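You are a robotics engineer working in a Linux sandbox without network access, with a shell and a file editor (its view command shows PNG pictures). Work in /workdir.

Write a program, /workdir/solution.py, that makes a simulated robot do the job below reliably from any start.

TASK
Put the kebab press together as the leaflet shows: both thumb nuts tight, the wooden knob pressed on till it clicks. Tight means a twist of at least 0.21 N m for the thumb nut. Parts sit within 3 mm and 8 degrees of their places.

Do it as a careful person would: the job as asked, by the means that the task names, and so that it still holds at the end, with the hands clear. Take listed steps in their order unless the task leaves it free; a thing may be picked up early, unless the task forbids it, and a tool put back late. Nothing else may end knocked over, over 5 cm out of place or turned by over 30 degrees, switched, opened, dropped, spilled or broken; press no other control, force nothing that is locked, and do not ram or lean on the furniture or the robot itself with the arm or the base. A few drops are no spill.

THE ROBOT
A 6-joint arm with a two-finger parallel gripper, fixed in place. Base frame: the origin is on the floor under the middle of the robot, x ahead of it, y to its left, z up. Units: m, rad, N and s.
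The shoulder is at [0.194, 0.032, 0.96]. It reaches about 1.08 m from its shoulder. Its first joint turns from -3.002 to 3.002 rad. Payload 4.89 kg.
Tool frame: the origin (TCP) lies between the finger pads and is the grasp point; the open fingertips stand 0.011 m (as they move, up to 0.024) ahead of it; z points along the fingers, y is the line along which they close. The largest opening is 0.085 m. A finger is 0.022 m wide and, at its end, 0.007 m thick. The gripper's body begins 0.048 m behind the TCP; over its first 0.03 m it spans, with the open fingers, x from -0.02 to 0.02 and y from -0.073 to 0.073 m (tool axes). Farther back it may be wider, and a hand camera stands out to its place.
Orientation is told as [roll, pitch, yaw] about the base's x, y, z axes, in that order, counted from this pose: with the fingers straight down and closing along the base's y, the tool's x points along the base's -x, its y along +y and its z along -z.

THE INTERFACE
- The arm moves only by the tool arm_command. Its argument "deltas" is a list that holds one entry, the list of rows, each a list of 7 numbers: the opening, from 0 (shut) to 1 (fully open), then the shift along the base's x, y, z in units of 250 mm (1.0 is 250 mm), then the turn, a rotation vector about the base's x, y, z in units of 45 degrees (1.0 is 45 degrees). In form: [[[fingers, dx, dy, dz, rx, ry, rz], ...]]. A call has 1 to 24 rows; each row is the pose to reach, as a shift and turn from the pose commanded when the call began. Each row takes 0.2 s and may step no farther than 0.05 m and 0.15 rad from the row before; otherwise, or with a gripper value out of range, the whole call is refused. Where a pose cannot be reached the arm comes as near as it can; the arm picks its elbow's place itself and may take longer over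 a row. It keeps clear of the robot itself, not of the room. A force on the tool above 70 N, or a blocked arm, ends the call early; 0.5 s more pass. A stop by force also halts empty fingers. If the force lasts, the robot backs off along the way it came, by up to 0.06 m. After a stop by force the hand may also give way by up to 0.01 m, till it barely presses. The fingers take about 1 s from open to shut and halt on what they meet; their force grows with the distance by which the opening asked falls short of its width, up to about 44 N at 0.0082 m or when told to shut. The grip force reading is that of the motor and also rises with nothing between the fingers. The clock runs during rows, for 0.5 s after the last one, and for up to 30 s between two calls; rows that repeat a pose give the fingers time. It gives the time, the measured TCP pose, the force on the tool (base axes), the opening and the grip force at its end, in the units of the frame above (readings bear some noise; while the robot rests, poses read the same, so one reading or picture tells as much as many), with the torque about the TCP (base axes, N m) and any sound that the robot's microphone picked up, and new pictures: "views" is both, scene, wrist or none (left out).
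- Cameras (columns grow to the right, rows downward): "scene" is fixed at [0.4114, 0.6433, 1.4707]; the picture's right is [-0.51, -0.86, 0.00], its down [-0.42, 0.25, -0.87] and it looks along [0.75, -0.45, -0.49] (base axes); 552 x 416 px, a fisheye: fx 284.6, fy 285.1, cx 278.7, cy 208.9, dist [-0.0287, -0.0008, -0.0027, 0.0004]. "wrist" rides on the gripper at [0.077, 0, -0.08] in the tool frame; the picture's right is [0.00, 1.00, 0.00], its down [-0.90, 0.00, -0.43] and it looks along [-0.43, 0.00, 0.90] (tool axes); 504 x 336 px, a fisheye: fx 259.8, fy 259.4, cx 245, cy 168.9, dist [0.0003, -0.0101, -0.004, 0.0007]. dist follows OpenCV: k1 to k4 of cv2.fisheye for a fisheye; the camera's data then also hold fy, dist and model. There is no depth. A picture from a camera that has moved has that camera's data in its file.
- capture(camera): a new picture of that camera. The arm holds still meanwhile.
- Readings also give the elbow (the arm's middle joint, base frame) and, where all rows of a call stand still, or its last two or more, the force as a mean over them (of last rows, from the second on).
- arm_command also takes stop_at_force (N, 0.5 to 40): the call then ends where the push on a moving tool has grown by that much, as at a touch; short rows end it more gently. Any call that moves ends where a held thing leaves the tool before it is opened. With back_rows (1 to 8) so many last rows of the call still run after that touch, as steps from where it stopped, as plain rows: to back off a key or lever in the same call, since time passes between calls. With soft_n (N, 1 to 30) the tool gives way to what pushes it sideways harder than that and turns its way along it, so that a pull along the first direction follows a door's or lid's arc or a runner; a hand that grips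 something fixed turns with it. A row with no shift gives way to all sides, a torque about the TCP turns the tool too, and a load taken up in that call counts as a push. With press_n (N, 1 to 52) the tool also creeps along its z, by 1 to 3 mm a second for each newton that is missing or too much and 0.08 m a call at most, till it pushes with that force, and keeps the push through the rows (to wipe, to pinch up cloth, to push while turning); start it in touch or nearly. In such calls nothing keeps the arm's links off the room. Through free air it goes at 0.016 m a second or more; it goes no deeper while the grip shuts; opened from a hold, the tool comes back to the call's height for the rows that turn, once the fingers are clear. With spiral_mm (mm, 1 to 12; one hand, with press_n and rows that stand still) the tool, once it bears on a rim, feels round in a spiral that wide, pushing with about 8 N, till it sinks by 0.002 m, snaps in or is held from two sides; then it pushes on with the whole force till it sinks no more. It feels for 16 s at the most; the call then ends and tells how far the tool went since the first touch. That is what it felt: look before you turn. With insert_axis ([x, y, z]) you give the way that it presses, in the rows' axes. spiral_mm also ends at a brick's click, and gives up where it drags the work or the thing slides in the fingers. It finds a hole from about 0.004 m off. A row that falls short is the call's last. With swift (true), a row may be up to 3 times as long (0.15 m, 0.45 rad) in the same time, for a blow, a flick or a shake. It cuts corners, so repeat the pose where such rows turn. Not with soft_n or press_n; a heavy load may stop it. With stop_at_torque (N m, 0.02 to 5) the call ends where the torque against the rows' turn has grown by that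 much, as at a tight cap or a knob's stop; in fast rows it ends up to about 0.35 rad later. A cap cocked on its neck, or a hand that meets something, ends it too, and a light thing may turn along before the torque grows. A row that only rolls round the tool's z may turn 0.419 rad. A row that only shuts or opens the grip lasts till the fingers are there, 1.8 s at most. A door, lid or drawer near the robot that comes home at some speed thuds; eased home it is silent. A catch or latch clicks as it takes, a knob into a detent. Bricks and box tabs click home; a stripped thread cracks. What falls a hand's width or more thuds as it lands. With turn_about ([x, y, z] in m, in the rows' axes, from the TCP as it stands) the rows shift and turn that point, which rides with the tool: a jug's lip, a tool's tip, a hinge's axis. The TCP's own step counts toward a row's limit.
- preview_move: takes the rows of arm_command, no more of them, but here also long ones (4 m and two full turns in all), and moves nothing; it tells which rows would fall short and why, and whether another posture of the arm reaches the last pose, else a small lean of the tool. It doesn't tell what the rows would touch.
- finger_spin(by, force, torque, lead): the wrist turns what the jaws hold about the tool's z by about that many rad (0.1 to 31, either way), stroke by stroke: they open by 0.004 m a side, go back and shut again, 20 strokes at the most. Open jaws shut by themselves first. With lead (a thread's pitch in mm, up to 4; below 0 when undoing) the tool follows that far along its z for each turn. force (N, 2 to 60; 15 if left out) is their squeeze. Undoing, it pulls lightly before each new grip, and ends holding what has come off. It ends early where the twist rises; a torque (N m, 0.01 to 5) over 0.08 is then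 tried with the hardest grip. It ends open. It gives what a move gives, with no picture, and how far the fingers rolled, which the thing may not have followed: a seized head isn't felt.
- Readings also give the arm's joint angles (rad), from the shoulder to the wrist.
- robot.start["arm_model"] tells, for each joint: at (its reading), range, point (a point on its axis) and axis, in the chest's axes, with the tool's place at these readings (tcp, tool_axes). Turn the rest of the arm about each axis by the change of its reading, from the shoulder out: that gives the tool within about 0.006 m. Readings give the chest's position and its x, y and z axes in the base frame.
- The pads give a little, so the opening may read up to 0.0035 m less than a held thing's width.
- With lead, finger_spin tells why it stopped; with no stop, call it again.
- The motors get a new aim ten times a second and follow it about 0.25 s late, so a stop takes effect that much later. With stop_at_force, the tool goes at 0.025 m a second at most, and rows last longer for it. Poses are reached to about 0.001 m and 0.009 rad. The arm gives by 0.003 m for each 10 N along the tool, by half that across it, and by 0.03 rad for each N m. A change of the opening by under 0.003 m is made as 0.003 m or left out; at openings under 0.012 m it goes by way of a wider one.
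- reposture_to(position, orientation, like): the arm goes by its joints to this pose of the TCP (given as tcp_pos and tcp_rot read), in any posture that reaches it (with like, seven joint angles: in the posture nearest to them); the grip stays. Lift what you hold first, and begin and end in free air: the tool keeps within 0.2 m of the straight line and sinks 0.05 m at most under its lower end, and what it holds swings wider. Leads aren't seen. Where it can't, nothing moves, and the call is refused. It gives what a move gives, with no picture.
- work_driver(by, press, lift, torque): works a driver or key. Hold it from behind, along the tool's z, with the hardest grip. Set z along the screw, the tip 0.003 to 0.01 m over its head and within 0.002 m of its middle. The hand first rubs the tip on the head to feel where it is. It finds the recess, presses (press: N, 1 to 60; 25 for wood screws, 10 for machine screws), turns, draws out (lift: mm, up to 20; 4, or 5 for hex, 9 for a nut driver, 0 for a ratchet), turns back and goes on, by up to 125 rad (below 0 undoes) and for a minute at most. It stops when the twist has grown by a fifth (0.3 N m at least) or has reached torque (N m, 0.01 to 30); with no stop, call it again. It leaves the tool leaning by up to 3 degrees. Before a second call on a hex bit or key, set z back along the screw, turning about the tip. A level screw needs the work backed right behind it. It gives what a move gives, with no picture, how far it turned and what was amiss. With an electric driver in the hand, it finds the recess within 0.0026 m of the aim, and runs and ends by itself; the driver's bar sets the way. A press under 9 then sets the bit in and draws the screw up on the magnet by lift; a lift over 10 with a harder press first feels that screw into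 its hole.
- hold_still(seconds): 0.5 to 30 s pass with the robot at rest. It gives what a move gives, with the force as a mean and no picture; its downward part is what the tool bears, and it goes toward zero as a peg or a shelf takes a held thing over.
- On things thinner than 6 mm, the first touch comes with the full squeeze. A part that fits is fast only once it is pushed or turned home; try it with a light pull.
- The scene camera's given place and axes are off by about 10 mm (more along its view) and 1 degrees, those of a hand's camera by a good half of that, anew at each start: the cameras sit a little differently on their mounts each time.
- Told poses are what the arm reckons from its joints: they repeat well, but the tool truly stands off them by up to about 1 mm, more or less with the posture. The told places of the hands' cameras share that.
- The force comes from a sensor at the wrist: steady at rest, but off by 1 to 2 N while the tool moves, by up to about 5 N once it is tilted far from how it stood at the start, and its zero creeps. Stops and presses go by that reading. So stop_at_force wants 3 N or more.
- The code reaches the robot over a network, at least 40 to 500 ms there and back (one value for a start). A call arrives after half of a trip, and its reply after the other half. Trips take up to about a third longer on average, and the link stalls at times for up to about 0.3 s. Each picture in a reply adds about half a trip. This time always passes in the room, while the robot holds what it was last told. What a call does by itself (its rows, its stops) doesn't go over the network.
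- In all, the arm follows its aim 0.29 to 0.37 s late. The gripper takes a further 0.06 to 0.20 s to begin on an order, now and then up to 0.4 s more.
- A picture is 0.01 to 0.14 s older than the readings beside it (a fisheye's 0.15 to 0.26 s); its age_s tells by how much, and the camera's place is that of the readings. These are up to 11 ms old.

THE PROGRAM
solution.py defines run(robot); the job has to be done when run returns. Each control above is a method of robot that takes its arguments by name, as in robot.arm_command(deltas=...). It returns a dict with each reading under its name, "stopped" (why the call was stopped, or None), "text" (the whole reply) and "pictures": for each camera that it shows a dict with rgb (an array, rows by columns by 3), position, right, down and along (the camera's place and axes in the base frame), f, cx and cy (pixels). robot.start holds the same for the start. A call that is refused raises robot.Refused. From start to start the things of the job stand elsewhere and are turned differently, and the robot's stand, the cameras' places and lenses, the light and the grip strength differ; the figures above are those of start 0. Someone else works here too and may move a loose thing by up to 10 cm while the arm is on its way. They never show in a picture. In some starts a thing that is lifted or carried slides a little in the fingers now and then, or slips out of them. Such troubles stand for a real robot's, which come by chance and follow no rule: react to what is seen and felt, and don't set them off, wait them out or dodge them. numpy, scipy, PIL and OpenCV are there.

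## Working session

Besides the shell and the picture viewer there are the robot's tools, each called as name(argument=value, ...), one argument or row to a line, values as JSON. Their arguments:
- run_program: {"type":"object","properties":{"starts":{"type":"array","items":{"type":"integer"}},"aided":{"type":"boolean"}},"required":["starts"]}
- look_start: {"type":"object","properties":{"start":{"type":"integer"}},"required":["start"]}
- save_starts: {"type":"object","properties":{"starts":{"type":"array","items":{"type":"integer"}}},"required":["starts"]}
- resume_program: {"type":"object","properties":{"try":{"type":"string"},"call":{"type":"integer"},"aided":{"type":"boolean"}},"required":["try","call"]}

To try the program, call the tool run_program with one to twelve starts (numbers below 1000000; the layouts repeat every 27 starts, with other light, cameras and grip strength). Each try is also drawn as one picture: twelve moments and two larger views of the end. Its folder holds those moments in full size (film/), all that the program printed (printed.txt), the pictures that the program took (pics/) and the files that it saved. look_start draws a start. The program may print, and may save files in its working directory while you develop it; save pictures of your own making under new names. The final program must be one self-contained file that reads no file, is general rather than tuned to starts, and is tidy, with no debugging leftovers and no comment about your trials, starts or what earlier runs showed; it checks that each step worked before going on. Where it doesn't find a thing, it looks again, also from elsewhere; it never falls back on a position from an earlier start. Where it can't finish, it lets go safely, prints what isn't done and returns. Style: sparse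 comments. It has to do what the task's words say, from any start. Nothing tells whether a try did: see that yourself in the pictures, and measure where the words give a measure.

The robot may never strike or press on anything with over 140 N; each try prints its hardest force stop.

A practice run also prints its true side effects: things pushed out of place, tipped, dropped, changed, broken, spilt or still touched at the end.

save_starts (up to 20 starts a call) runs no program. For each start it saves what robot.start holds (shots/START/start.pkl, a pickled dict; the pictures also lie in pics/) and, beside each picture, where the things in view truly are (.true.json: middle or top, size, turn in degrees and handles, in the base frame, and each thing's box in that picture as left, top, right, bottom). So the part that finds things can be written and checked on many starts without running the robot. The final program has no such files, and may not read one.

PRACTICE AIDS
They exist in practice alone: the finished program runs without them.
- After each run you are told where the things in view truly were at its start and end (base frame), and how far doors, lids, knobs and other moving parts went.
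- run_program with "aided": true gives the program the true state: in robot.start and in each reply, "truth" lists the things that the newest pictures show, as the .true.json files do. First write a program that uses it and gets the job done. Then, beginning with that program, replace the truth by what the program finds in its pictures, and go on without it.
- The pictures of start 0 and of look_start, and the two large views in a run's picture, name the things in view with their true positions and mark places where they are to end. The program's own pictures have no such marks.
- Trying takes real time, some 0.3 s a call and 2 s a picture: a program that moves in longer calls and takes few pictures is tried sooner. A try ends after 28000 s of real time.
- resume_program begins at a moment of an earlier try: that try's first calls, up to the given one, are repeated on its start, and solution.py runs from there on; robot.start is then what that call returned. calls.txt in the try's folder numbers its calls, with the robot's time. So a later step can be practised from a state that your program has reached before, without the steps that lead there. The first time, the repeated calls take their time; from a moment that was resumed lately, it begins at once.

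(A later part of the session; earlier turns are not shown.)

```bash
cd /workdir && wc -l src/*.py && cat src/a_head.py src/b_kin.py src/c_shapes.py
```

```text
   73 src/a_head.py
   83 src/b_kin.py
  159 src/c_shapes.py
  236 src/d_view.py
  118 src/e_find.py
  146 src/f_arm.py
   63 src/g_grip.py
  121 src/h_job.py
  348 src/i_job.py
   65 src/z_dbg.py
 1412 total
"""Assembles the kebab press: dish, spacers, yoke, nozzle, barrel, piston, crossbar, nuts, collar, knob.

Parts are found and measured by fitting their edges in the wrist camera's pictures. Every grasp and
path is checked against a model of the whole arm, and every step is checked before the next begins.
"""
from functools import cached_property
from itertools import product

import cv2
import numpy as np
from scipy import ndimage
from scipy.spatial.transform import Rotation

X, Y, Z = np.eye(3)
norm = np.linalg.norm


class Trouble(Exception):
    """A step did not go as planned."""


# ---------------------------------------------------------------- poses

def dot(a, b):
    return np.sum(a * b, -1)


def unit(v):
    return v / np.maximum(norm(v, axis=-1, keepdims=True), 1e-12)


def pose(R=np.eye(3), p=np.zeros(3)):
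    R, p = np.asarray(R), np.asarray(p)
    T = np.zeros(np.broadcast_shapes(R.shape[:-2], p.shape[:-1]) + (4, 4))
    T[..., :3, :3], T[..., :3, 3], T[..., 3, 3] = R, p, 1
    return T


def shift(p):
    return pose(p=p)


def turn(axis, angle=1.0):
    vector = np.asarray(angle)[..., None] * axis
    return pose(Rotation.from_rotvec(vector.reshape(-1, 3)).as_matrix().reshape(vector.shape + (3,)))


def undo(T):
    return np.linalg.inv(T)


def carry(T, points):
    """Points (rows) of a frame T, or of many frames, in the outer frame."""
    return points @ np.swapaxes(T[..., :3, :3], -1, -2) + T[..., None, :3, 3]


def rotation_between(A, B):
    return Rotation.from_matrix(B[:3, :3] @ A[:3, :3].T).as_rotvec()


def heading(v):
    return np.arctan2(v[1], v[0])


def line(A, B, step=0.01, swing=0.1):
    """Poses on the straight way from A (left out) to B."""
    d, w = B[:3, 3] - A[:3, 3], rotation_between(A, B)
    count = max(1, int(np.ceil(max(norm(d) / step, norm(w) / swing))))
    k = np.arange(1, count + 1) / count
    return pose(turn(w, k)[:, :3, :3] @ A[:3, :3], A[:3, 3] + k[:, None] * d)


DOWN = turn(Y, np.pi)


# ---------------------------------------------------------------- kinematics

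BASE = np.array([0.06, 0.0, 0.96])
UPPER, FORE, SIDE, WRIST, TOOL = 0.425, 0.392, 0.134, 0.1, 0.2418
Q_LOW = np.array([-2.9, -1.5, 0.14, -1.05, 0.4, -3.0])
Q_HIGH = np.array([2.9, 1.85, 2.75, 4.65, 2.75, 3.0])


def arm_frames(q):
    """Elbow, end of forearm, wrist point, sideways axis and tool pose for joint rows q."""
    q1, q2, q3, q4, q5, q6 = (q[..., i, None] for i in range(6))
    ahead = np.cos(q1) * X + np.sin(q1) * Y
    left = np.cross(Z, ahead)

    def lean(angle):
        return np.sin(angle) * ahead + np.cos(angle) * Z

    elbow = BASE + UPPER * lean(q2)
    fore = elbow + FORE * lean(q2 + q3)
    link = lean(np.pi / 2 + q2 + q3 - q4)
    wrist = fore + SIDE * left + WRIST * link
    z = np.sin(q5) * lean(np.pi + q2 + q3 - q4) + np.cos(q5) * left
    x = -np.cos(q6) * link - np.sin(q6) * np.cross(z, link)
    return elbow, fore, wrist, left, pose(np.stack([x, np.cross(z, x), z], -1), wrist + TOOL * z)


def forward(q):
    return arm_frames(q)[-1]


def inverse(T):
    """Joint rows for tool poses T, and which of them lie within reach and range."""
    x, z = T[..., :3, 0], T[..., :3, 2]
    w = T[..., :3, 3] - TOOL * z - BASE
    out = np.sqrt(np.maximum(w[..., 0] ** 2 + w[..., 1] ** 2 - SIDE ** 2, 1e-6))
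    q1 = np.arctan2(w[..., 1], w[..., 0]) - np.arctan2(SIDE, out)
    ahead = np.cos(q1)[..., None] * X + np.sin(q1)[..., None] * Y
    left = np.cross(Z, ahead)
    link = unit(np.cross(z, left))
    a, b = out - WRIST * dot(link, ahead), w[..., 2] - WRIST * link[..., 2]
    q3 = np.arccos(np.clip((a * a + b * b - UPPER ** 2 - FORE ** 2) / (2 * UPPER * FORE), -1, 1))
    q2 = np.arctan2(a, b) - np.arctan2(FORE * np.sin(q3), UPPER + FORE * np.cos(q3))
    q4 = q2 + q3 + np.arctan2(link[..., 2], dot(link, ahead))
    q5 = np.arccos(np.clip(dot(z, left), -1, 1))
    q6 = np.arctan2(-dot(x, np.cross(z, link)), -dot(x, link))
    q = np.stack([q1, q2, q3, q4, q5, q6], -1)
    return q, np.all((q > Q_LOW) & (q < Q_HIGH), -1)


def fingertip(width):
    """How far the fingertips stand ahead of the TCP at this opening."""
    return 0.024 - 0.057 * (1 - np.sqrt(1 - ((width / 2 - 0.0065) / 0.057) ** 2))


def hand_balls(width):
    """Spheres (x, y, z, radius) in the tool frame that cover the hand."""
    tip, half = fingertip(width), width / 2
    balls = []
    for s in (-1, 1):
        for x in (-0.0075, 0.0075):
            balls += [(x, s * (half + 0.0035), tip - d, 0.004) for d in (0.0035, 0.011, 0.02)]
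            balls += [(x, s * (half + 0.006), tip - 0.03, 0.006),
                      (x, s * (half + 0.017), tip - 0.05, 0.014),
                      (1.8 * x, s * (half + 0.004), tip - 0.05, 0.007),
                      (x, s * (0.6 * half + 0.031), -0.062, 0.014)]
        balls += [(0, s * (0.2 * half + 0.051), -0.083, 0.015), (0, s * 0.018, -0.068, 0.021),
                  (-0.043, s * 0.01, -0.09, 0.016), (-0.043, s * 0.01, -0.116, 0.016)]
    balls += [(0, 0, -0.068, 0.021), (0.083, 0, -0.096, 0.025), (0.055, 0, -0.116, 0.012)]
    balls += [(0, 0, z, 0.042) for z in (-0.112, -0.14, -0.17, -0.2, -0.23, -0.26)]
    return np.array(balls)


def arm_balls(q, carried):
    """Centres and radii of the spheres on the hand (carried) and on the arm's links."""
    elbow, fore, wrist, left, T = arm_frames(q)
    knee = fore + SIDE * left
    links = [(elbow + k * (fore - elbow), 0.06 if k == 0 else 0.044) for k in np.linspace(0, 1, 11)]
    links += [(fore + k * left, 0.044) for k in (-0.015, 0.03, 0.065, 0.1)]
    links += [(knee + k * (wrist - knee), 0.043) for k in (-0.15, 0.2, 0.5, 0.8)]
    centres = np.concatenate([carry(T, carried[:, :3]), np.stack([c for c, _ in links], -2)], -2)
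    return centres, np.r_[carried[:, 3], [r for _, r in links]]


# ---------------------------------------------------------------- shapes

TABLE_TOP, BOARD_TOP, POST = 0.74, 0.752, 0.072


def slab(z0, z1, r, top=None, bore=0, bore_top=None, box=(0, 0), x=0, holes=0):
    """An upright disc, cone or box with corner radius r, a bore, and holes for the posts (mm)."""
    half = np.maximum(np.array(box) / 2 - r, 0)
    return np.array([x, z0, z1, *half, r, top or r, bore, bore_top or bore, holes]) / 1000


def slab_distance(slabs, points):
    x0, z0, z1, hx, hy, r0, r1, b0, b1, holes = slabs.T
    x, y, z = points[:, 0, None] - x0, points[:, 1, None], points[:, 2, None]
    k = np.clip((z - z0) / (z1 - z0), 0, 1)
    u, v = abs(x) - hx, abs(y) - hy
    flat = np.hypot(np.maximum(u, 0), np.maximum(v, 0)) + np.minimum(np.maximum(u, v), 0) - r0 - k * (r1 - r0)
    if b1.any():
        flat = np.maximum(flat, np.where(b1 > 0, b0 + k * (b1 - b0) - np.hypot(x, y), -1))
    if holes.any():
        flat = np.maximum(flat, holes - np.hypot(abs(x) - POST, y))
    up = np.maximum(z0 - z, z - z1)
    return (np.hypot(np.maximum(flat, 0), np.maximum(up, 0)) + np.minimum(np.maximum(flat, up), 0)).min(1)


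def outline(x, z, hx, hy, r, step):
    """Points, tangents and outward normals round a rounded box; r below zero is a hole."""
    count = 4 * int(np.ceil(abs(r) * np.pi / 2 / step + (0 if hx else 2)))
    angles = (np.arange(count) + 0.5) * 2 * np.pi / count
    out = np.c_[np.cos(angles), np.sin(angles), 0 * angles]
    base = np.sign(out) * [hx, hy, 0]
    for normal, along, far, half in ((X, Y, hx, hy), (Y, X, hy, hx)):
        run = np.linspace(-half, half, int(2 * half / step))[:, None] * along
        base = np.vstack([base, run + far * normal, run - far * normal])
        out = np.vstack([out, 0 * run + normal, 0 * run - normal])
    return np.stack([base + abs(r) * out + [x, 0, z], np.cross(Z, out), np.sign(r) * out], 1)


def spot(z, bite, x=0, y=0, lean=0):
    """A point to grip, and how far the fingertips reach past it (mm)."""
    return shift(np.array([x, y, z]) / 1000) @ turn(X, lean) @ DOWN, bite / 1000


class Kind:
    """Shape and colour of a thing, the tilts at which it can lie, and where and how wide it is gripped."""

    def __init__(self, name, colour, slabs, rests=(0,), dome=(), flips=False, size=0, spots=()):
        self.name, self.colour, self.flips, self.spots = name, colour, flips, spots
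        self.rests, self.size = np.radians(rests), size / 1000
        self.sharp = np.array(slabs)
        self.slabs = np.array(slabs + [slab(a[0], b[0], a[1], b[1]) for a, b in zip(dome, dome[1:])])
        x0, z0, z1, hx, hy, r0, r1 = self.slabs.T[:7]
        widest = np.maximum(r0, r1)
        self.half = np.array([max(abs(x0) + hx + widest), max(hy + widest), max(z1) / 2])
        self.height, self.round = max(z1), not hx.any()
        self.step = max(self.half[0] / 20, 0.002)
        rims = []
        for x, z0, z1, hx, hy, r0, r1, b0, b1, holes in self.sharp:
            step = self.step if hx else min(self.step, 0.004)
            for z, r, bore in ((z0, r0, b0), (z1, r1, b1)):
                rims.append(outline(x, z, hx, hy, r, step))
                rims += [outline(at, z, 0, 0, -size, min(step, 0.003))
                         for at, size in ((x, bore), (-POST, holes), (POST, holes)) if size]
        self.rims = np.vstack(rims)
        self.dome = np.vstack([self.rims[:0]] + [outline(0, z / 1000, 0, 0, r / 1000, 0.003) for z, r in dome])
        grid = np.stack(np.meshgrid(*[np.linspace(-h, h, 2 * int(h / self.step / 3) + 3) for h in 0.9 * self.half]), -1)
        grid = grid.reshape(-1, 3) + self.half * Z
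        self.body = np.vstack([self.rims[::3, 0], self.dome[::5, 0], grid[slab_distance(self.slabs, grid) < 0.002]])
        self.core = (self.body - self.half * Z) * 0.8 + self.half * Z

    def edges(self, eye):
        """Points, tangents and outward normals of all that may show as an edge from the eye."""
        edges = [self.rims]
        for x, z0, z1, hx, _, r0, r1 in self.sharp[:, :7]:
            sight = eye - x * X
            facing = (r0 + (r1 - r0) / (z1 - z0) * (sight[2] - z0)) / max(norm(sight[:2]), 1e-6)
            if not hx and abs(facing) < 0.9:
                k = np.linspace(0, 1, int((z1 - z0) / min(self.step, 0.003)) + 2)[1:-1, None]
                for angle in heading(sight) + np.arccos(facing) * np.array([-1, 1]):
                    out = np.cos(angle) * X + np.sin(angle) * Y
                    along = (r1 - r0) * out + (z1 - z0) * Z
                    edges.append(np.stack([x * X + r0 * out + z0 * Z + k * along, 0 * k + unit(along), 0 * k + out], 1))
        if len(self.dome):
            rays, ahead = self.dome[:, 0] - eye, unit(self.half * Z - eye)
            flat = rays / dot(rays, ahead)[:, None] @ np.linalg.svd(ahead[None])[2][1:].T
            hull = self.dome[cv2.convexHull(flat.astype(np.float32), returnPoints=False)[:, 0]]
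            hull[:, 1] = unit(np.roll(hull[:, 0], 1, 0) - np.roll(hull[:, 0], -1, 0))
            hull[:, 2] = unit(hull[:, 0] - hull[:, 0].mean(0))
            edges.append(hull)
        return np.vstack(edges)


TABLE = Kind("table", "wood", [slab(0, 100, 1, box=(3000, 3000))])
LEAFLET = Kind("leaflet", "white", [slab(0, 290, 1, box=(480, 40))])
SCENE_CAMERA = Kind("scene camera", "black", [slab(0, 100, 50)])
AIRSPACE = Kind("space above the board", None, [slab(0, 200, 1, box=(1100, 560))])
BOARD = Kind("board", "blue", [slab(0, 12, 1, box=(860, 340))])
STAND = Kind("stand", "red", [slab(0, 3, 12, box=(170, 90)), slab(3, 18, 12, box=(199, 123)), slab(18, 21, 39.4, bore=37.3)]
             + [slab(*size, x=x) for x in (-72, 72) for size in ((18, 163, 6.3), (163, 194, 3.6))])
HOLDER = Kind("holder", "white", [slab(0, 7, 1, box=(60, 60)), slab(7, 26, 21, bore=16.5)])
REST = Kind("rest", "white", [slab(0, 7, 1, box=(110, 170))] + [slab(7, 14, 1, box=(8, 170), x=x) for x in (-48, 48)])
POLE = Kind("post", "steel", [slab(18, 163, 6.3)], size=12.6, spots=[spot(z, 8) for z in (50, 75, 100)])
DISH = Kind("dish", "steel", [slab(0, 2, 34.5, 35.4), slab(2, 23, 35.4, 45.5, 34.2, 44.3)],
            size=4.6, spots=[spot(15.5, 8, y=40 * side, lean=-0.51 * side) for side in (-1, 1)])
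SPACER = Kind("spacer", "black", [slab(0, 58, 12.35, bore=7.3)], (0, 90), flips=True,
              size=24.5, spots=[spot(48, 8), spot(46, 3)])
YOKE = Kind("yoke", "white", [slab(0, 12, 1, bore=16.4, box=(179.5, 57.7), holes=7.1)], flips=True,
            size=58, spots=[spot(6, 6), spot(6, 3), spot(6, 6, x=26)])
NOZZLE = Kind("nozzle", "brass", [slab(0, 10, 11, 15.5), slab(10, 28, 15.5), slab(28, 40, 24.8, bore=10.5)], (0, 65, 180),
              size=49.6, spots=[spot(36, 5), spot(36, 2)])
BARREL = Kind("barrel", "steel", [slab(0, 75, 29, bore=25.5)], (0, 90), flips=True, size=58, spots=[spot(63, 10)])
PISTON = Kind("piston", "white", [slab(0, 13.5, 25), slab(13.5, 125, 7)], (0, 99),
              size=14, spots=[spot(113, 9), spot(100, 3)])
BAR = Kind("crossbar", "red", [slab(0, 14, 1, bore=7.7, box=(179.6, 33.8), holes=4.7)], flips=True,
           size=34, spots=[spot(7, 6), spot(7, 3), spot(7, 6, x=26)])
NUT = Kind("thumb nut", "brass", [slab(0, 4.5, 8.5, bore=3.8), slab(4.5, 16, 14.5, bore=3.8)], (0, 90, 180),
           size=29.2, spots=[spot(10, 6), spot(10.5, 2)])
COLLAR = Kind("collar", "green", [slab(0, 16, 15.8, bore=7.8)], (0, 90, 30), flips=True,
              size=31.6, spots=[spot(9, 6), spot(11, 3)])
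KNOB = Kind("knob", "brown", [slab(0, 14, 13.3, bore=7)], (0, 64, 180),
            dome=[(14, 13.3), (17, 18.5), (20, 23.5), (24, 23.8), (28, 23.8), (31, 23.5), (33.4, 21), (35, 14), (36, 5)],
            size=47.5, spots=[spot(26, 9), spot(22, 3)])
RISES = {YOKE: [REST.height], BAR: [REST.height], NOZZLE: [0.008]}


class Thing:
    def __init__(self, kind, at):
        self.kind, self.pose, self.sure = kind, at, True

    @property
    def place(self):
        return self.pose[:3, 3]

    @property
    def middle(self):
        return self.pose[:3, 3] + self.pose[:3, 2] * self.kind.height / 2


def distance(things, points, limit):
    """Distance of each point from the nearest of the things, up to a limit."""
    flat = points.reshape(-1, 3)
    found = np.broadcast_to(limit, points.shape[:-1]).flatten()
    for thing in things:
        middle, extent = thing.middle, abs(thing.pose[:3, :3]) @ thing.kind.half
        near = np.flatnonzero(abs(flat[:, 2] - middle[2]) - extent[2] < np.maximum(found, 0))
        near = near[(abs(flat[near] - middle) - extent).max(1) < np.maximum(found[near], 0)]
        if len(near):
            local = (flat[near] - thing.place) @ thing.pose[:3, :3]
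            found[near] = np.minimum(found[near], slab_distance(thing.kind.slabs, local))
    return found.reshape(points.shape[:-1])


def resting(kind, place, tilt=0.0, yaw=0.0):
    """Pose of a thing that lies with its middle over place and its lowest point at that height."""
    T = turn(Z, yaw) @ turn(X, tilt)
    T[:3, 3] = place - T[:3, 2] * kind.height / 2 * [1, 1, 0] - Z * carry(T, kind.body)[:, 2].min()
    return T
```

```bash
cd /workdir && cat src/d_view.py src/e_find.py
```

```text
# ---------------------------------------------------------------- pictures

# Margins in log colour against the board: red over green, blue over green, brightness.
COLOURS = {
    "blue": lambda r, b, light: [(b - r + 0.35) / 5],
    "red": lambda r, b, light: [r + b - 0.15],
    "brass": lambda r, b, light: [-0.6 - b - np.maximum(r - 0.35, 0)],
    "green": lambda r, b, light: [-0.13 - r, -0.22 - b],
    "brown": lambda r, b, light: [r - 0.37, b + 0.8, -0.3 - b, 0.1 - r - b, (0.15 - light) / 2],
    "black": lambda r, b, light: [(-0.7 - light) / 3, b + 0.45, 0.35 - r, r + 0.15],
    "white": lambda r, b, light: [r - 0.04, 0.25 - r, b + 0.3, -0.07 - b, (light + 0.3) / 3],
    "steel": lambda r, b, light: [0.25 - r, r + 0.12, b + 0.3, np.maximum(-0.07 - b, (-0.35 - light) / 3)],
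}


def sample(image, uv, how=cv2.INTER_LINEAR):
    uv = uv.astype(np.float32)
    return cv2.remap(image, uv[..., 0], uv[..., 1], how, borderMode=cv2.BORDER_REPLICATE)


def told_pose(picture):
    u, _, v = np.linalg.svd(np.c_[picture["right"], picture["down"], picture["along"]])
    return pose(u @ v, picture["position"])


class Mount:
    """The wrist camera's pose in the tool frame: as told, and as calibrated."""

    def __init__(self, told):
        self.told, self.true = told, told.copy()


class View:
    """A picture of the wrist camera, with the tool's pose and the finger opening."""

    def __init__(self, picture, width, mount):
        self.lens, self.width, self.mount = picture, width, mount
        self.tool = told_pose(picture) @ undo(mount.told)
        self.rgb = picture["rgb"].astype(np.float32)
        self.light = cv2.GaussianBlur((self.rgb / 255) ** 2.2, (0, 0), 0.7)
        rows, columns = self.rgb.shape[:2]
        self.mask = np.zeros((rows, columns), np.uint8)
        cv2.circle(self.mask, (int(picture["cx"]), int(picture["cy"])), int(0.54 * columns), 2, -1)
        self.mask[:3] = self.mask[-3:] = self.mask[:, :3] = self.mask[:, -3:] = 0
        tip, half = fingertip(width), width / 2
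        pad = [(x, half + y, tip - z) for x in (-0.011, 0.012)
               for y, z in ((-0.001, 0), (0.008, 0), (0.013, 0.025), (0.013, 0.07), (-0.001, 0.07))]
        link = [(0.015, half, tip - 0.045), (0.012, half + 0.027, tip - 0.041), (0.012, half / 2 + 0.055, -0.06),
                (0.03, 0.075, -0.08), (0.02, half - 0.008, -0.07)]
        for corners in (np.array(part) * [1, side, 1] for part in (pad, link) for side in (-1, 1)):
            hull = cv2.convexHull(self.pixels(carry(self.tool, corners)).astype(np.int32))
            self.mask = np.minimum(self.mask, cv2.fillConvexPoly(0 * self.mask + 2, hull, 1))

    @property
    def camera(self):
        return self.tool @ self.mount.true

    def pixels(self, points):
        lens, camera = self.lens, self.camera
        local = (points - camera[:3, 3]) @ camera[:3, :3]
        r = np.hypot(local[..., 0], local[..., 1]) + 1e-9
        t = np.minimum(np.arctan2(r, local[..., 2]), 1.5)
        scale = t * np.polyval([*lens["dist"][::-1], 1], t * t) / r
        return local[..., :2] * scale[..., None] * [lens["f"], lens["fy"]] + [lens["cx"], lens["cy"]]

    def slopes(self, points):
        """Pixels per metre along x, y and z."""
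        return (self.pixels(points[:, None] + 1e-5 * np.eye(3)) - self.pixels(points)[:, None]) / 1e-5

    def shows(self, points):
        """Which points lie in the picture and are not behind the fingers."""
        uv = np.clip(np.rint(self.pixels(points)), 0, np.array(self.mask.shape[::-1]) - 1).astype(int)
        state = self.mask[uv[..., 1], uv[..., 0]]
        local = (points - self.tool[:3, 3]) @ self.tool[:3, :3]
        between = (abs(local[..., 1]) < self.width / 2 - 0.001) | (local[..., 0] > 0.013) & (local[..., 2] < 0.03)
        return (state == 2) | (state == 1) & between

    def clear(self, points, things):
        """Which points are not hidden by these things."""
        rays = self.camera[:3, 3] - points
        depth = 0.22 if len(things) > 1 else 2 * max(thing.kind.half.max() for thing in things)
        along = np.r_[np.geomspace(0.0008, 0.016, 10), np.arange(0.02, depth, 0.004)]
        along = np.minimum(along, norm(rays, axis=1)[:, None])
        return distance(things, points[:, None] + along[..., None] * unit(rays)[:, None], 0.0001).min(1) > -0.0001

    def edges(self, thing, others=()):
        """Visible edge points of a thing, their pixels, and the edges' normals in the picture."""
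        edges = thing.kind.edges(carry(undo(thing.pose), self.camera[None, :3, 3])[0]) @ thing.pose[:3, :3].T
        edges[:, 0] += thing.place
        edges = edges[self.shows(edges[:, 0])]
        edges = edges[self.clear(edges[:, 0] + 0.0005 * edges[:, 2], {thing, *others})]
        uv = self.pixels(edges[:, 0])
        along = unit(self.pixels(edges[:, 0] + 1e-5 * edges[:, 1]) - uv)
        return edges[:, 0], uv, along[:, ::-1] * [-1, 1]

    def balance(self, board, fallback):
        """Takes the board's colour as the reference for all colours."""
        points = carry(board.pose, BOARD.body * [1, 1, 0] + BOARD.height * Z)
        points = points[self.shows(points)]
        self.reference = fallback
        if len(points) > 12:
            colours = np.log(sample(self.rgb, self.pixels(points)[None])[0] + 5)
            blueness = colours[:, 2] - colours[:, 0]
            self.reference = np.median(colours[blueness >= np.median(blueness)], 0)
        self.tints = {}

    def tinted(self, colour):
        """How well each pixel has this colour."""
        if colour not in self.tints:
            r, g, b = np.moveaxis(np.log(cv2.GaussianBlur(self.rgb, (0, 0), 0.8) + 5) - self.reference, -1, 0)
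            margins = COLOURS[colour](r - g, b - g, (r + g + b) / 3)
            self.tints[colour] = np.clip(0.5 + np.min(margins, 0) / 0.08, 0, 1).astype(np.float32)
        return self.tints[colour]

    def tint(self, colour, points):
        return sample(self.tinted(colour), self.pixels(points.reshape(len(points), -1, 3))).reshape(points.shape[:-1])

    @cached_property
    def ridges(self):
        """For each of eight directions, how clearly each pixel lies on an edge that faces that way."""
        smooth = cv2.GaussianBlur(self.rgb, (0, 0), 0.9)
        gx, gy = (cv2.Sobel(smooth, -1, *order, ksize=1) / 2 for order in ((1, 0), (0, 1)))
        xx, xy, yy = dot(gx, gx), dot(gx, gy), dot(gy, gy)
        maps = []
        for angle in np.arange(8) * np.pi / 8:
            c, s = float(np.cos(angle)), float(np.sin(angle))
            power = np.maximum(c * c * xx + 2 * c * s * xy + s * s * yy, 0)
            peak = power / (cv2.dilate(power, np.ones((3, 3))) + 1e-3)
            maps.append(cv2.GaussianBlur(peak * power / (4 * (xx + yy) - 3 * power + 16), (0, 0), 0.6))
        return np.array(maps, np.float16)

    def support(self, uv, normals):
        bins = np.rint(np.arctan2(normals[:, 1], normals[:, 0]) * 8 / np.pi).astype(int) % 8
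        uv = np.clip(np.rint(uv), 0, np.array(self.mask.shape[::-1]) - 1).astype(int)
        return self.ridges[bins, uv[..., 1], uv[..., 0]].astype(np.float32)

    def gaps(self, uv, normals, reach, colour):
        """How far along each normal the picture's edge lies, and how much to trust it; afar, only the colour counts."""
        image = self.light if reach < 6 else cv2.merge([self.tinted(colour)] * 3)
        offsets = np.arange(-reach - 1, reach + 1.1, 0.5)
        across = uv[:, None] + offsets[:, None] * normals[:, None]
        aside = normals[:, None, ::-1] * [-0.8, 0.8]
        light = sum(sample(image, across + side * aside, cv2.INTER_CUBIC) for side in (-1, 1)) / 2
        steep = norm(light[:, 2:] - light[:, :-2], axis=2)
        before, here, after, offsets = steep[:, :-2], steep[:, 1:-1], steep[:, 2:], offsets[2:-2]
        contrast = here / (np.maximum(light[:, 2:-2].max(2), 0) + 0.01) ** 0.6
        merit = (here > before) & (here >= after)
        merit = merit * contrast ** 2 / (contrast ** 2 + 0.06 ** 2) * np.exp(-(offsets / reach) ** 2)
        best = np.arange(len(uv)), merit.argmax(1)
        bend = np.minimum(before[best] - 2 * here[best] + after[best], -1e-9)
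        return offsets[best[1]] + np.clip(0.25 * (before[best] - after[best]) / bend, -0.5, 0.5), merit[best]


# ---------------------------------------------------------------- fitting

def nudge(frame, delta):
    """The motion of a shift and turn (six numbers) along and about a frame's axes."""
    delta = np.asarray(delta)
    return frame @ shift(delta[..., :3]) @ turn(delta[..., 3:]) @ undo(frame)


def levers(points, slopes, frame):
    return np.c_[slopes @ frame[:3, :3], np.cross(points - frame[:3, 3], slopes) @ frame[:3, :3]]


def fit(views, groups, others, spread, reaches=(3, 2, 1.5), frame=None, mount=None):
    """Moves each rigid group of things, and the mount if given, till the edges match the pictures."""
    homes = [[thing.pose for thing in group] for group in groups]
    frames = [shift(group[0].middle) if frame is None else frame for group in groups]
    prior = (np.r_[np.tile(spread, len(groups)), [0.006] * 3, [0.012] * 3] + 1e-6) ** -2.0
    delta, home_mount = np.zeros(len(prior)), views[0].mount.true
    for reach in reaches:
        rows = []
        for view, (i, group) in product(views, enumerate(groups)):
            for thing in group:
                points, uv, normals = view.edges(thing, others)
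                if len(points):
                    slopes = dot(view.slopes(points), normals[:, None])
                    row = np.zeros((len(points), len(prior)))
                    row[:, 6 * i:6 * i + 6] = levers(points, slopes, frames[i])
                    row[:, -6:] = -levers(points, slopes, view.camera) if mount else 0
                    rows.append((row, *view.gaps(uv, normals, reach, thing.kind.colour)))
        if not rows:
            return
        J, gaps, trust = (np.concatenate(column) for column in zip(*rows))
        step = 0 * delta
        for scale in (0.8, 0.5, 0.35, 0.35, 0.35):
            weighted = J.T * trust / (1 + ((gaps - J @ step) / (scale * reach)) ** 2)
            step = np.linalg.solve(weighted @ J + np.diag(prior), weighted @ gaps - prior * delta)
        delta += step
        for i, group in enumerate(groups):
            for thing, home in zip(group, homes[i]):
                thing.pose = nudge(frames[i], delta[6 * i:6 * i + 6]) @ home
        if mount:
            mount.true = home_mount @ nudge(np.eye(4), delta[-6:])


def search(views, group, others, motions):
    """The mean support of the group's edges after each of these small motions."""
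    total, count = np.zeros(len(motions)), 0
    for view, thing in product(views, group):
        points, _, normals = view.edges(thing, others)
        skip = 1 + len(points) * len(motions) // 60000
        total += skip * view.support(view.pixels(carry(motions, points[::skip])), normals[::skip]).sum(-1)
        count += len(points)
    return total / max(count, 20)


def slide(views, group, others, reach, step, yaws=(0,)):
    """Moves a group over the table to where its edges are best supported."""
    ticks = np.arange(-reach, reach + step / 2, step)
    motions = nudge(shift(group[0].middle), [(x, y, 0, 0, 0, yaw) for x, y, yaw in product(ticks, ticks, yaws)])
    scores = search(views, group, others, motions)
    for thing in group:
        thing.pose = motions[scores.argmax()] @ thing.pose
    return scores.max()


def evidence(views, thing, others):
    """From 0 to 1, how well edges and colour speak for the thing being where it is; None if out of sight."""
    edges, tints = [], []
    others = [other for other in others if other is not thing]
    for view in views:
        edges.append(view.support(*view.edges(thing, others)[1:]))
        points = carry(thing.pose, thing.kind.core)
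        points = points[view.shows(points)]
        points = points[view.clear(points, others)] if others else points
        if len(points):
            glare = sample(view.rgb, view.pixels(points)[None])[0, :, :2].min(1) > 248
            tints.append(np.maximum(view.tint(thing.kind.colour, points), 0.4 * glare))
    edges = np.concatenate(edges)
    if len(edges) < 25 or not tints:
        return None
    return edges.sum() / (len(edges) + 15) * min(1, 0.3 + 1.5 * np.concatenate(tints).mean())


# ---------------------------------------------------------------- finding things

def blue_patch(views):
    """Pose and size of the bluest large patch at the board's height."""
    ticks = np.arange(-1.3, 1.3, 0.01)
    grid = np.stack([*np.meshgrid(ticks, ticks), np.full((len(ticks),) * 2, BOARD_TOP)], -1)
    blue, seen = np.zeros((2, *grid.shape[:2]))
    for view in views:
        r, g, b = np.moveaxis(np.log(sample(view.rgb, view.pixels(grid)) + 2), -1, 0)
        ok = view.shows(grid) & (unit(view.camera[:3, 3] - grid)[..., 2] > 0.35) & (g > 3.5) & (abs(2 * g - r - b) < 0.15)
        blue += ok * (b - r + 1)
        seen += ok
    blue /= np.maximum(seen, 1)
    labels, _ = ndimage.label(ndimage.binary_opening(blue > max(ndimage.median_filter(blue, 9).max() - 0.17, 0.85)))
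    sizes = np.bincount(labels.ravel(), minlength=2)[1:]
    if sizes.max() < 60:
        return None, 0
    centre, size, angle = cv2.minAreaRect(grid[labels == sizes.argmax() + 1][:, :2].astype(np.float32))
    at = shift([*centre, TABLE_TOP]) @ turn(Z, np.radians(angle + 90 * (size[1] > size[0])))
    return at @ turn(Z, np.pi * (at[:3, 1] @ (at[:3, 3] - BASE) < 0)), np.array([max(size), min(size)])


def supports(kind, place, board):
    """The heights on which a thing may lie at this place."""
    outside = float(max(abs(carry(undo(board.pose), place[None])[0, :2]) - BOARD.half[:2]))
    heights = [BOARD_TOP] * (outside < 0.012) + [TABLE_TOP] * (outside > -0.005)
    return heights + [BOARD_TOP + rise for rise in RISES.get(kind, ())]


def footprint(kind, tilt, yaw, cell):
    size = int(norm(kind.half) / cell) + 4
    points = carry(resting(kind, 0 * Z, tilt, yaw), kind.body)[:, :2] / cell + size
    inside = cv2.fillConvexPoly(np.zeros((2 * size + 1,) * 2, np.float32), cv2.convexHull(np.rint(points).astype(np.int32)), 1)
    around = cv2.dilate(inside, np.ones((7, 7))) - inside
    return inside / inside.sum() - 0.6 * around / around.sum()


def rim_match(kind, views, plane, weights, cell):
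    """How clearly a circle as wide as the kind's top shows round each point of a plane."""
    total = 0
    for view, weight in zip(views, weights):
        flat = sample(cv2.GaussianBlur(view.rgb, (0, 0), 1), view.pixels(plane))
        slope = cv2.Sobel(flat, -1, 1, 0, ksize=1) + 1j * cv2.Sobel(flat, -1, 0, 1, ksize=1)
        total = total + weight * dot(slope, slope) / (dot(abs(slope), abs(slope)) + 600)
    total /= sum(weights) + 0.1
    ticks = np.arange(-20, 21) * cell
    spot = ticks + 1j * ticks[:, None]
    ring = np.exp(-((abs(spot) - kind.half[0] + 0.001) / cell) ** 2)
    ring = ring / ring.sum() * np.exp(2j * np.angle(spot))
    return cv2.filter2D(total.real, -1, ring.real) + cv2.filter2D(total.imag, -1, ring.imag)


def guesses(kind, views, board, others):
    """Places, tilts and headings at which the kind's colour fills its footprint, best first."""
    cell, found = 0.003, []
    cells = np.meshgrid(np.arange(-0.6, 0.6, cell), np.arange(-0.22, 0.36, cell), BOARD.height)
    grid = np.concatenate(cells, -1) @ board.pose[:3, :3].T + board.place
    for tilt in kind.rests:
        body = carry(resting(kind, 0 * Z, tilt), kind.body)
        wide = norm(body[:, :2], axis=1)
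        by_rim = kind.colour == "steel" and not tilt
        plane = grid + Z * (kind.height if by_rim else body[wide > 0.8 * wide.max(), 2].mean())
        seen = [view.shows(plane) * np.maximum(unit(view.camera[:3, 3] - plane)[..., 2] - 0.4, 0) for view in views]
        heat = sum(weight * view.tint(kind.colour, plane) for weight, view in zip(seen, views)) / (sum(seen) + 0.1)
        heat = (heat * (distance(others, plane + 0.001 * Z, 0.001) > 0)).astype(np.float32)
        if kind.round:
            yaws = np.arange(0, np.pi * (2 - (kind.flips and tilt > 1.5)), 0.26) if np.sin(tilt) > 0.1 else np.zeros(1)
        else:
            yaws = np.arange(0, np.pi, 0.06)
        match = np.array([cv2.filter2D(heat, -1, footprint(kind, tilt, yaw, cell)) for yaw in yaws])
        if by_rim:
            match = 1.5 * rim_match(kind, views, plane, seen, cell)[None]
        best = match.max(0)
        for i, j in np.argwhere((best == ndimage.maximum_filter(best, 11)) & (best > 0.1)):
            likely = yaws[match[:, i, j] >= (0.8 if kind.round else 0.97) * best[i, j]]
            found.append((best[i, j], grid[i, j], tilt, likely + heading(board.pose[:3, 0])))
    return sorted(found, key=lambda guess: -guess[0])


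def settle(views, thing, others, board):
    """Fits a thing freely, then lays it flat if it is close to a way in which it can lie."""
    kind = thing.kind
    fit(views, [[thing]], others, [0.004, 0.004, 0.003, 0.1, 0.1, 0.1], (3, 2, 2, 1.5))
    free, score = thing.pose, evidence(views, thing, others) or 0
    tilt = kind.rests[abs(kind.rests - np.arccos(free[2, 2].clip(-1, 1))).argmin()]
    low = carry(free, kind.body)[:, 2].min()
    height = min(supports(kind, thing.middle, board), key=lambda z: abs(z - low))
    yaw = heading(free[:3, 2]) + np.pi / 2 if np.sin(tilt) > 0.1 else heading(free[:3, 0])
    thing.pose = resting(kind, np.r_[thing.middle[:2], height], tilt, yaw)
    fit(views, [[thing]], others, [0.004, 0.004, 0, 0, 0, 0.1])
    flat = evidence(views, thing, others) or 0
    if flat > 0.9 * score:
        return flat
    thing.pose = free
    return score * 0.9


def locate(kind, views, board, others):
    """The best-supported thing of this kind in the pictures, and its evidence."""
    best, score = None, 0
    found = guesses(kind, views, board, others)
    for match, place, tilt, yaws in found[:30]:
        if score > 0.45 and match < 0.7 * found[0][0]:
            break
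        near = sorted(views, key=lambda view: norm(view.camera[:3, 3] - place) + (not view.shows(place)))[:4]
        trials = [Thing(kind, resting(kind, np.r_[place[:2], z], tilt, yaw)) for z, yaw in product(supports(kind, place, board), yaws)]
        turns = (0,) if kind.round else (-0.02, 0, 0.02)
        scores = [slide(near, [trial], [], 0.012, 0.002, turns) for trial in trials]
        trial = trials[np.argmax(scores)]
        if max(scores) > 0.6 * score and distance(others, carry(trial.pose, kind.core), 0.001).min() > -0.004:
            trial_score = settle(views, trial, others, board)
            locate.log.append((trial_score, match, tilt, trial))  #dbg
            if trial_score > score:
                best, score = trial, trial_score
    return best, score
locate.log = []  #dbg
```

```bash
cd /workdir && cat src/f_arm.py src/g_grip.py
```

```text
# ---------------------------------------------------------------- moving

def joint_line(A, B):
    """Poses on the way from A (left out) to B along which the joints turn evenly."""
    (a, b), _ = inverse(np.array([A, B]))
    count = int(abs(b - a) @ [140, 140, 90, 50, 50, 22]) + 1
    path = forward(np.linspace(a, b, count + 1)[1:])
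    path[-1] = B
    return path


def raised(T, height):
    """The pose lifted to a height, and drawn in as far as the reach demands."""
    inward = unit((BASE - T[:3, 3]) * [1, 1, 0])
    poses = shift(np.arange(0, 0.3, 0.01)[:, None] * inward + max(height - T[2, 3], 0) * Z) @ T
    q, ok = inverse(poses)
    return poses[np.argmax(ok & (q[:, 2] > min(0.3, inverse(T)[0][2] - 0.01)))]


class Arm:
    """The robot's controls, and moves that keep clear of the known things."""

    def __init__(self, robot):
        self.robot = robot
        self.things, self.held, self.grip, self.clicked = [], None, None, False
        self.read(robot.start)
        self.opening = min(self.width, 0.085)
        self.mount = Mount(undo(self.tool) @ told_pose(robot.start["pictures"]["wrist"]))
        self.random = np.random.default_rng(0)

    def read(self, reply):
        self.tool = pose(Rotation.from_euler("xyz", reply["tcp_rot"]).as_matrix(), reply["tcp_pos"]) @ DOWN
        self.width, self.force, self.moment = reply["width"], np.array(reply["force"]), np.array(reply["moment"])
        self.reply = reply
        self.clicked |= "snap" in reply.get("text", "").partition("heard")[2]
        if self.held:
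            self.held.pose = self.tool @ self.grip
        return reply

    def call(self, control, **arguments):
        try:
            return self.read(getattr(self.robot, control)(**arguments))
        except self.robot.Refused as refusal:
            raise Trouble(f"a move was refused ({refusal})") from refusal

    def send(self, poses, **options):
        rows = [[self.opening / 0.085, *(T[:3, 3] - self.tool[:3, 3]) / 0.25, *rotation_between(self.tool, T) / (np.pi / 4)]
                for T in poses]
        return self.call("arm_command", deltas=[np.round(rows, 6).tolist()], **options)

    def snap(self):
        self.send([self.tool] * 2, views="wrist")
        return View(self.reply["pictures"]["wrist"], self.width, self.mount)

    def fingers(self, opening):
        self.opening = float(np.clip(opening, 0, 0.085))
        self.send([self.tool] * 4)

    def gaps(self, poses, width=None, load=None, skip=()):
        """Gaps between the things and each bit of the arm and its load (points in the tool frame); -1 out of reach."""
        q, ok = inverse(np.asarray(poses))
        balls = hand_balls(max(self.width, self.opening) if width is None else width)
        if load is not None:
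            balls = np.vstack([balls, np.c_[load, np.zeros(len(load))]])
        centres, radii = arm_balls(q[ok], balls)
        gaps = np.full((*ok.shape, len(radii)), -1.0)
        gaps[ok] = distance([thing for thing in self.things if thing not in skip], centres, radii + 0.05) - radii
        return gaps

    def clearance(self, poses):
        return self.gaps(poses, load=carry(self.grip, self.held.kind.body) if self.held else None).min(-1)

    def follow(self, legs):
        """Goes along dense paths, the slower the nearer they come to things."""
        rows, last = [], self.tool
        for path in legs:
            gaps = ndimage.minimum_filter1d(self.clearance(path), 9)
            for i, gap in enumerate(gaps):
                ahead = path[min(i + 1, len(path) - 1)]
                move, swing = norm(ahead[:3, 3] - last[:3, 3]), norm(rotation_between(last, ahead))
                if i == len(path) - 1 or move > np.clip(0.8 * gap, 0.012, 0.04) or swing > np.clip(4 * gap, 0.07, 0.135):
                    rows.append(last := path[i])
            rows.append(last)
        for first in range(0, len(rows), 22):
            batch = rows[first:first + 22]
            if self.send(batch)["stopped"]:
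                raise Trouble(f"the arm was {self.reply['stopped'].split(';')[0]}")
            if norm(self.tool[:3, 3] - batch[-1][:3, 3]) > 0.006 or norm(rotation_between(self.tool, batch[-1])) > 0.04:
                raise Trouble("the arm fell short")

    def creep(self, goal, force=5, step=0.004, **options):
        """Goes straight toward the goal till it touches something; tells whether it got there."""
        rows = line(self.tool, goal, step, 0.02)
        for first in range(0, len(rows), 24):
            if self.send(rows[first:first + 24], stop_at_force=force, **options)["stopped"]:
                return False
        return True

    def back_off(self):
        self.follow([line(self.tool, self.tool @ shift(-BACK * Z))])

    def route(self, goal):
        """Legs of a free way to the goal, or None."""
        start = self.tool
        ends = self.clearance([start, goal])

        def vias():
            for height in (0, 0.85, 0.9, 0.96, 1.02, 1.07, 1.12):
                yield raised(start, height), raised(goal, height)
            for _ in range(60):
                height = self.random.uniform(0.95, 1.12)
                yield [raised(shift(self.random.normal(0, 0.05, 3) * [1, 1, 0]) @ T, height) for T in (start, goal)]

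        for up, over in vias():
            legs = [line(start, up, 0.005, 0.04), joint_line(up, over), line(over, goal, 0.005, 0.04)]
            path = np.concatenate(legs)
            off = [norm(path[:, :3, 3] - T[:3, 3], axis=1) for T in (start, goal)]
            needed = np.minimum(np.minimum(ends[0] + 0.15 * off[0], ends[1] + 0.15 * off[1]) - 0.004, 0.025)
            steps = np.einsum("nij,nij->n", path[1:, :3, :3], path[:-1, :3, :3])
            smooth = steps.min() > 2.99 and norm(np.diff(path[:, :3, 3], axis=0), axis=1).max() < 0.02
            if smooth and np.all(self.clearance(path) >= needed):
                return [leg for leg in legs[:2] if len(leg) > 1] + legs[2:]

    def go(self, goal):
        legs = self.route(goal)
        if legs is None:
            raise Trouble("no free way")
        self.follow(legs)

    def look(self, target, offset, side=None):
        """A picture of the target from about this offset, with the camera on this side of the hand if given."""
        scatter = self.random.normal(size=(1200, 3)) * np.linspace(0, 0.12, 1200)[:, None]
        along = -unit(offset + scatter)
        right = unit(np.cross(self.random.normal(size=(1200, 3)), along))
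        cameras = pose(np.stack([right, np.cross(along, right), along], -1), target + offset + scatter)
        poses = cameras @ turn(X, -0.12) @ undo(self.mount.true)
        travel = abs(inverse(poses)[0] - inverse(self.tool)[0]) @ [0, 0, 0, 1, 1, 1]
        cost = norm(scatter, axis=1) + (0.02 * travel if side is None else -0.06 * poses[:, :3, 0] @ side)
        cost[self.clearance(poses) < 0.025] = np.inf
        for i in np.argsort(cost)[:min(6, np.isfinite(cost).sum())]:
            if legs := self.route(poses[i]):
                self.follow(legs)
                return self.snap()
        raise Trouble("no place to look from")


# ---------------------------------------------------------------- choosing grips

PLAY, BACK = 0.014, 0.05


def holds(kind):
    """Tool poses in the kind's frame at which it can be gripped, and a cost for each."""
    pitches = np.radians(np.arange(-165, 181, 15))
    poses = np.concatenate([at @ turn(Y, pitches) @ shift((bite - fingertip(kind.size)) * Z) for at, bite in kind.spots])
    costs = np.repeat(0.15 * np.arange(len(kind.spots)), len(pitches))
    balls = hand_balls(kind.size + PLAY)
    gaps = distance([Thing(kind, np.eye(4))], carry(poses, balls[:, :3]), 0.06) - balls[:, 3]
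    return poses[gaps.min(1) > 0.002], costs[gaps.min(1) > 0.002]


def alike(kind, cants=(0,)):
    """Motions after which the kind looks the same; canted ones are made good as the jaws shut."""
    middle = shift(kind.height / 2 * Z)
    spins = np.linspace(0, 2 * np.pi, 24 if kind.round else 2, endpoint=False)
    flips = (0, np.pi) if kind.flips else (0,)
    return np.array([middle @ turn(Z, spin) @ turn(X, flip + cant) @ undo(middle)
                     for spin, flip, cant in product(spins, flips, cants)])


class Hand(Arm):
    """Chooses how to hold things."""

    def rate(self, poses, size, rises, skip=()):
        """Cost of shutting or opening the jaws at each pose, given that the shut hand also goes this much higher."""
        costs = np.full(poses.shape[:-2], np.inf)
        q, ok = inverse(poses)
        ok &= poses[..., 2, 2] < -0.4
        costs[ok] = np.arccos(np.minimum(-poses[ok][:, 2, 2], 1)) ** 2 + 2 * np.maximum(0.5 - q[ok][:, 2], 0) ** 2
        costs[ok] += 0.1 * np.maximum(abs(q[ok][:, 5]) - 2, 0) + 0.01 * abs(q[ok][:, 5] - inverse(self.tool)[0][5])
        checks = [(0, back, size + PLAY) for back in (0, BACK / 3, BACK / 1.5, BACK)] + [(rise, 0, size) for rise in rises]
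        for rise, back, width in checks:
            ok = np.isfinite(costs)
            gaps = self.gaps(shift(rise * Z) @ poses[ok] @ shift(-back * Z), width, skip=skip)
            crowding = 0.03 * np.sum(np.maximum(1 - gaps / 0.012, 0) ** 2, -1)
            costs[ok] += np.where(gaps.min(-1) > 0.001, crowding, np.inf)
        return costs

    def best(self, kind, poses, grips, rises, skip=()):
        """For each grip, the cost of the best of the thing's poses, and that pose."""
        costs = self.rate(poses @ grips[:, None], kind.size, rises, skip)
        return costs.min(1), poses[costs.argmin(1)]

    def plan(self, part, goal, rises, upright=False):
        """The grip, and the tool's pose, with which to take the part for this goal; None if there is none."""
        kind = part.kind
        grips, costs = holds(kind)
        if upright:
            costs = np.where(grips[:, 2, 2] < -0.999, costs, np.inf)
        costs = costs + self.best(kind, goal @ alike(kind), grips, rises, [part])[0]
        grips, costs = grips[np.isfinite(costs)], costs[np.isfinite(costs)]
        for cants in [(0,)] + [(-cant, cant) for cant in (0.06, 0.12, 0.18) if not kind.round]:
            more, poses = self.best(kind, part.pose @ alike(kind, cants), grips, (0, 0.01), [part])
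            if np.isfinite(more).any():
                i = np.argmin(costs + more)
                self.cost = costs[i], more[i], cants  #dbg
                return grips[i], poses[i] @ grips[i]
```

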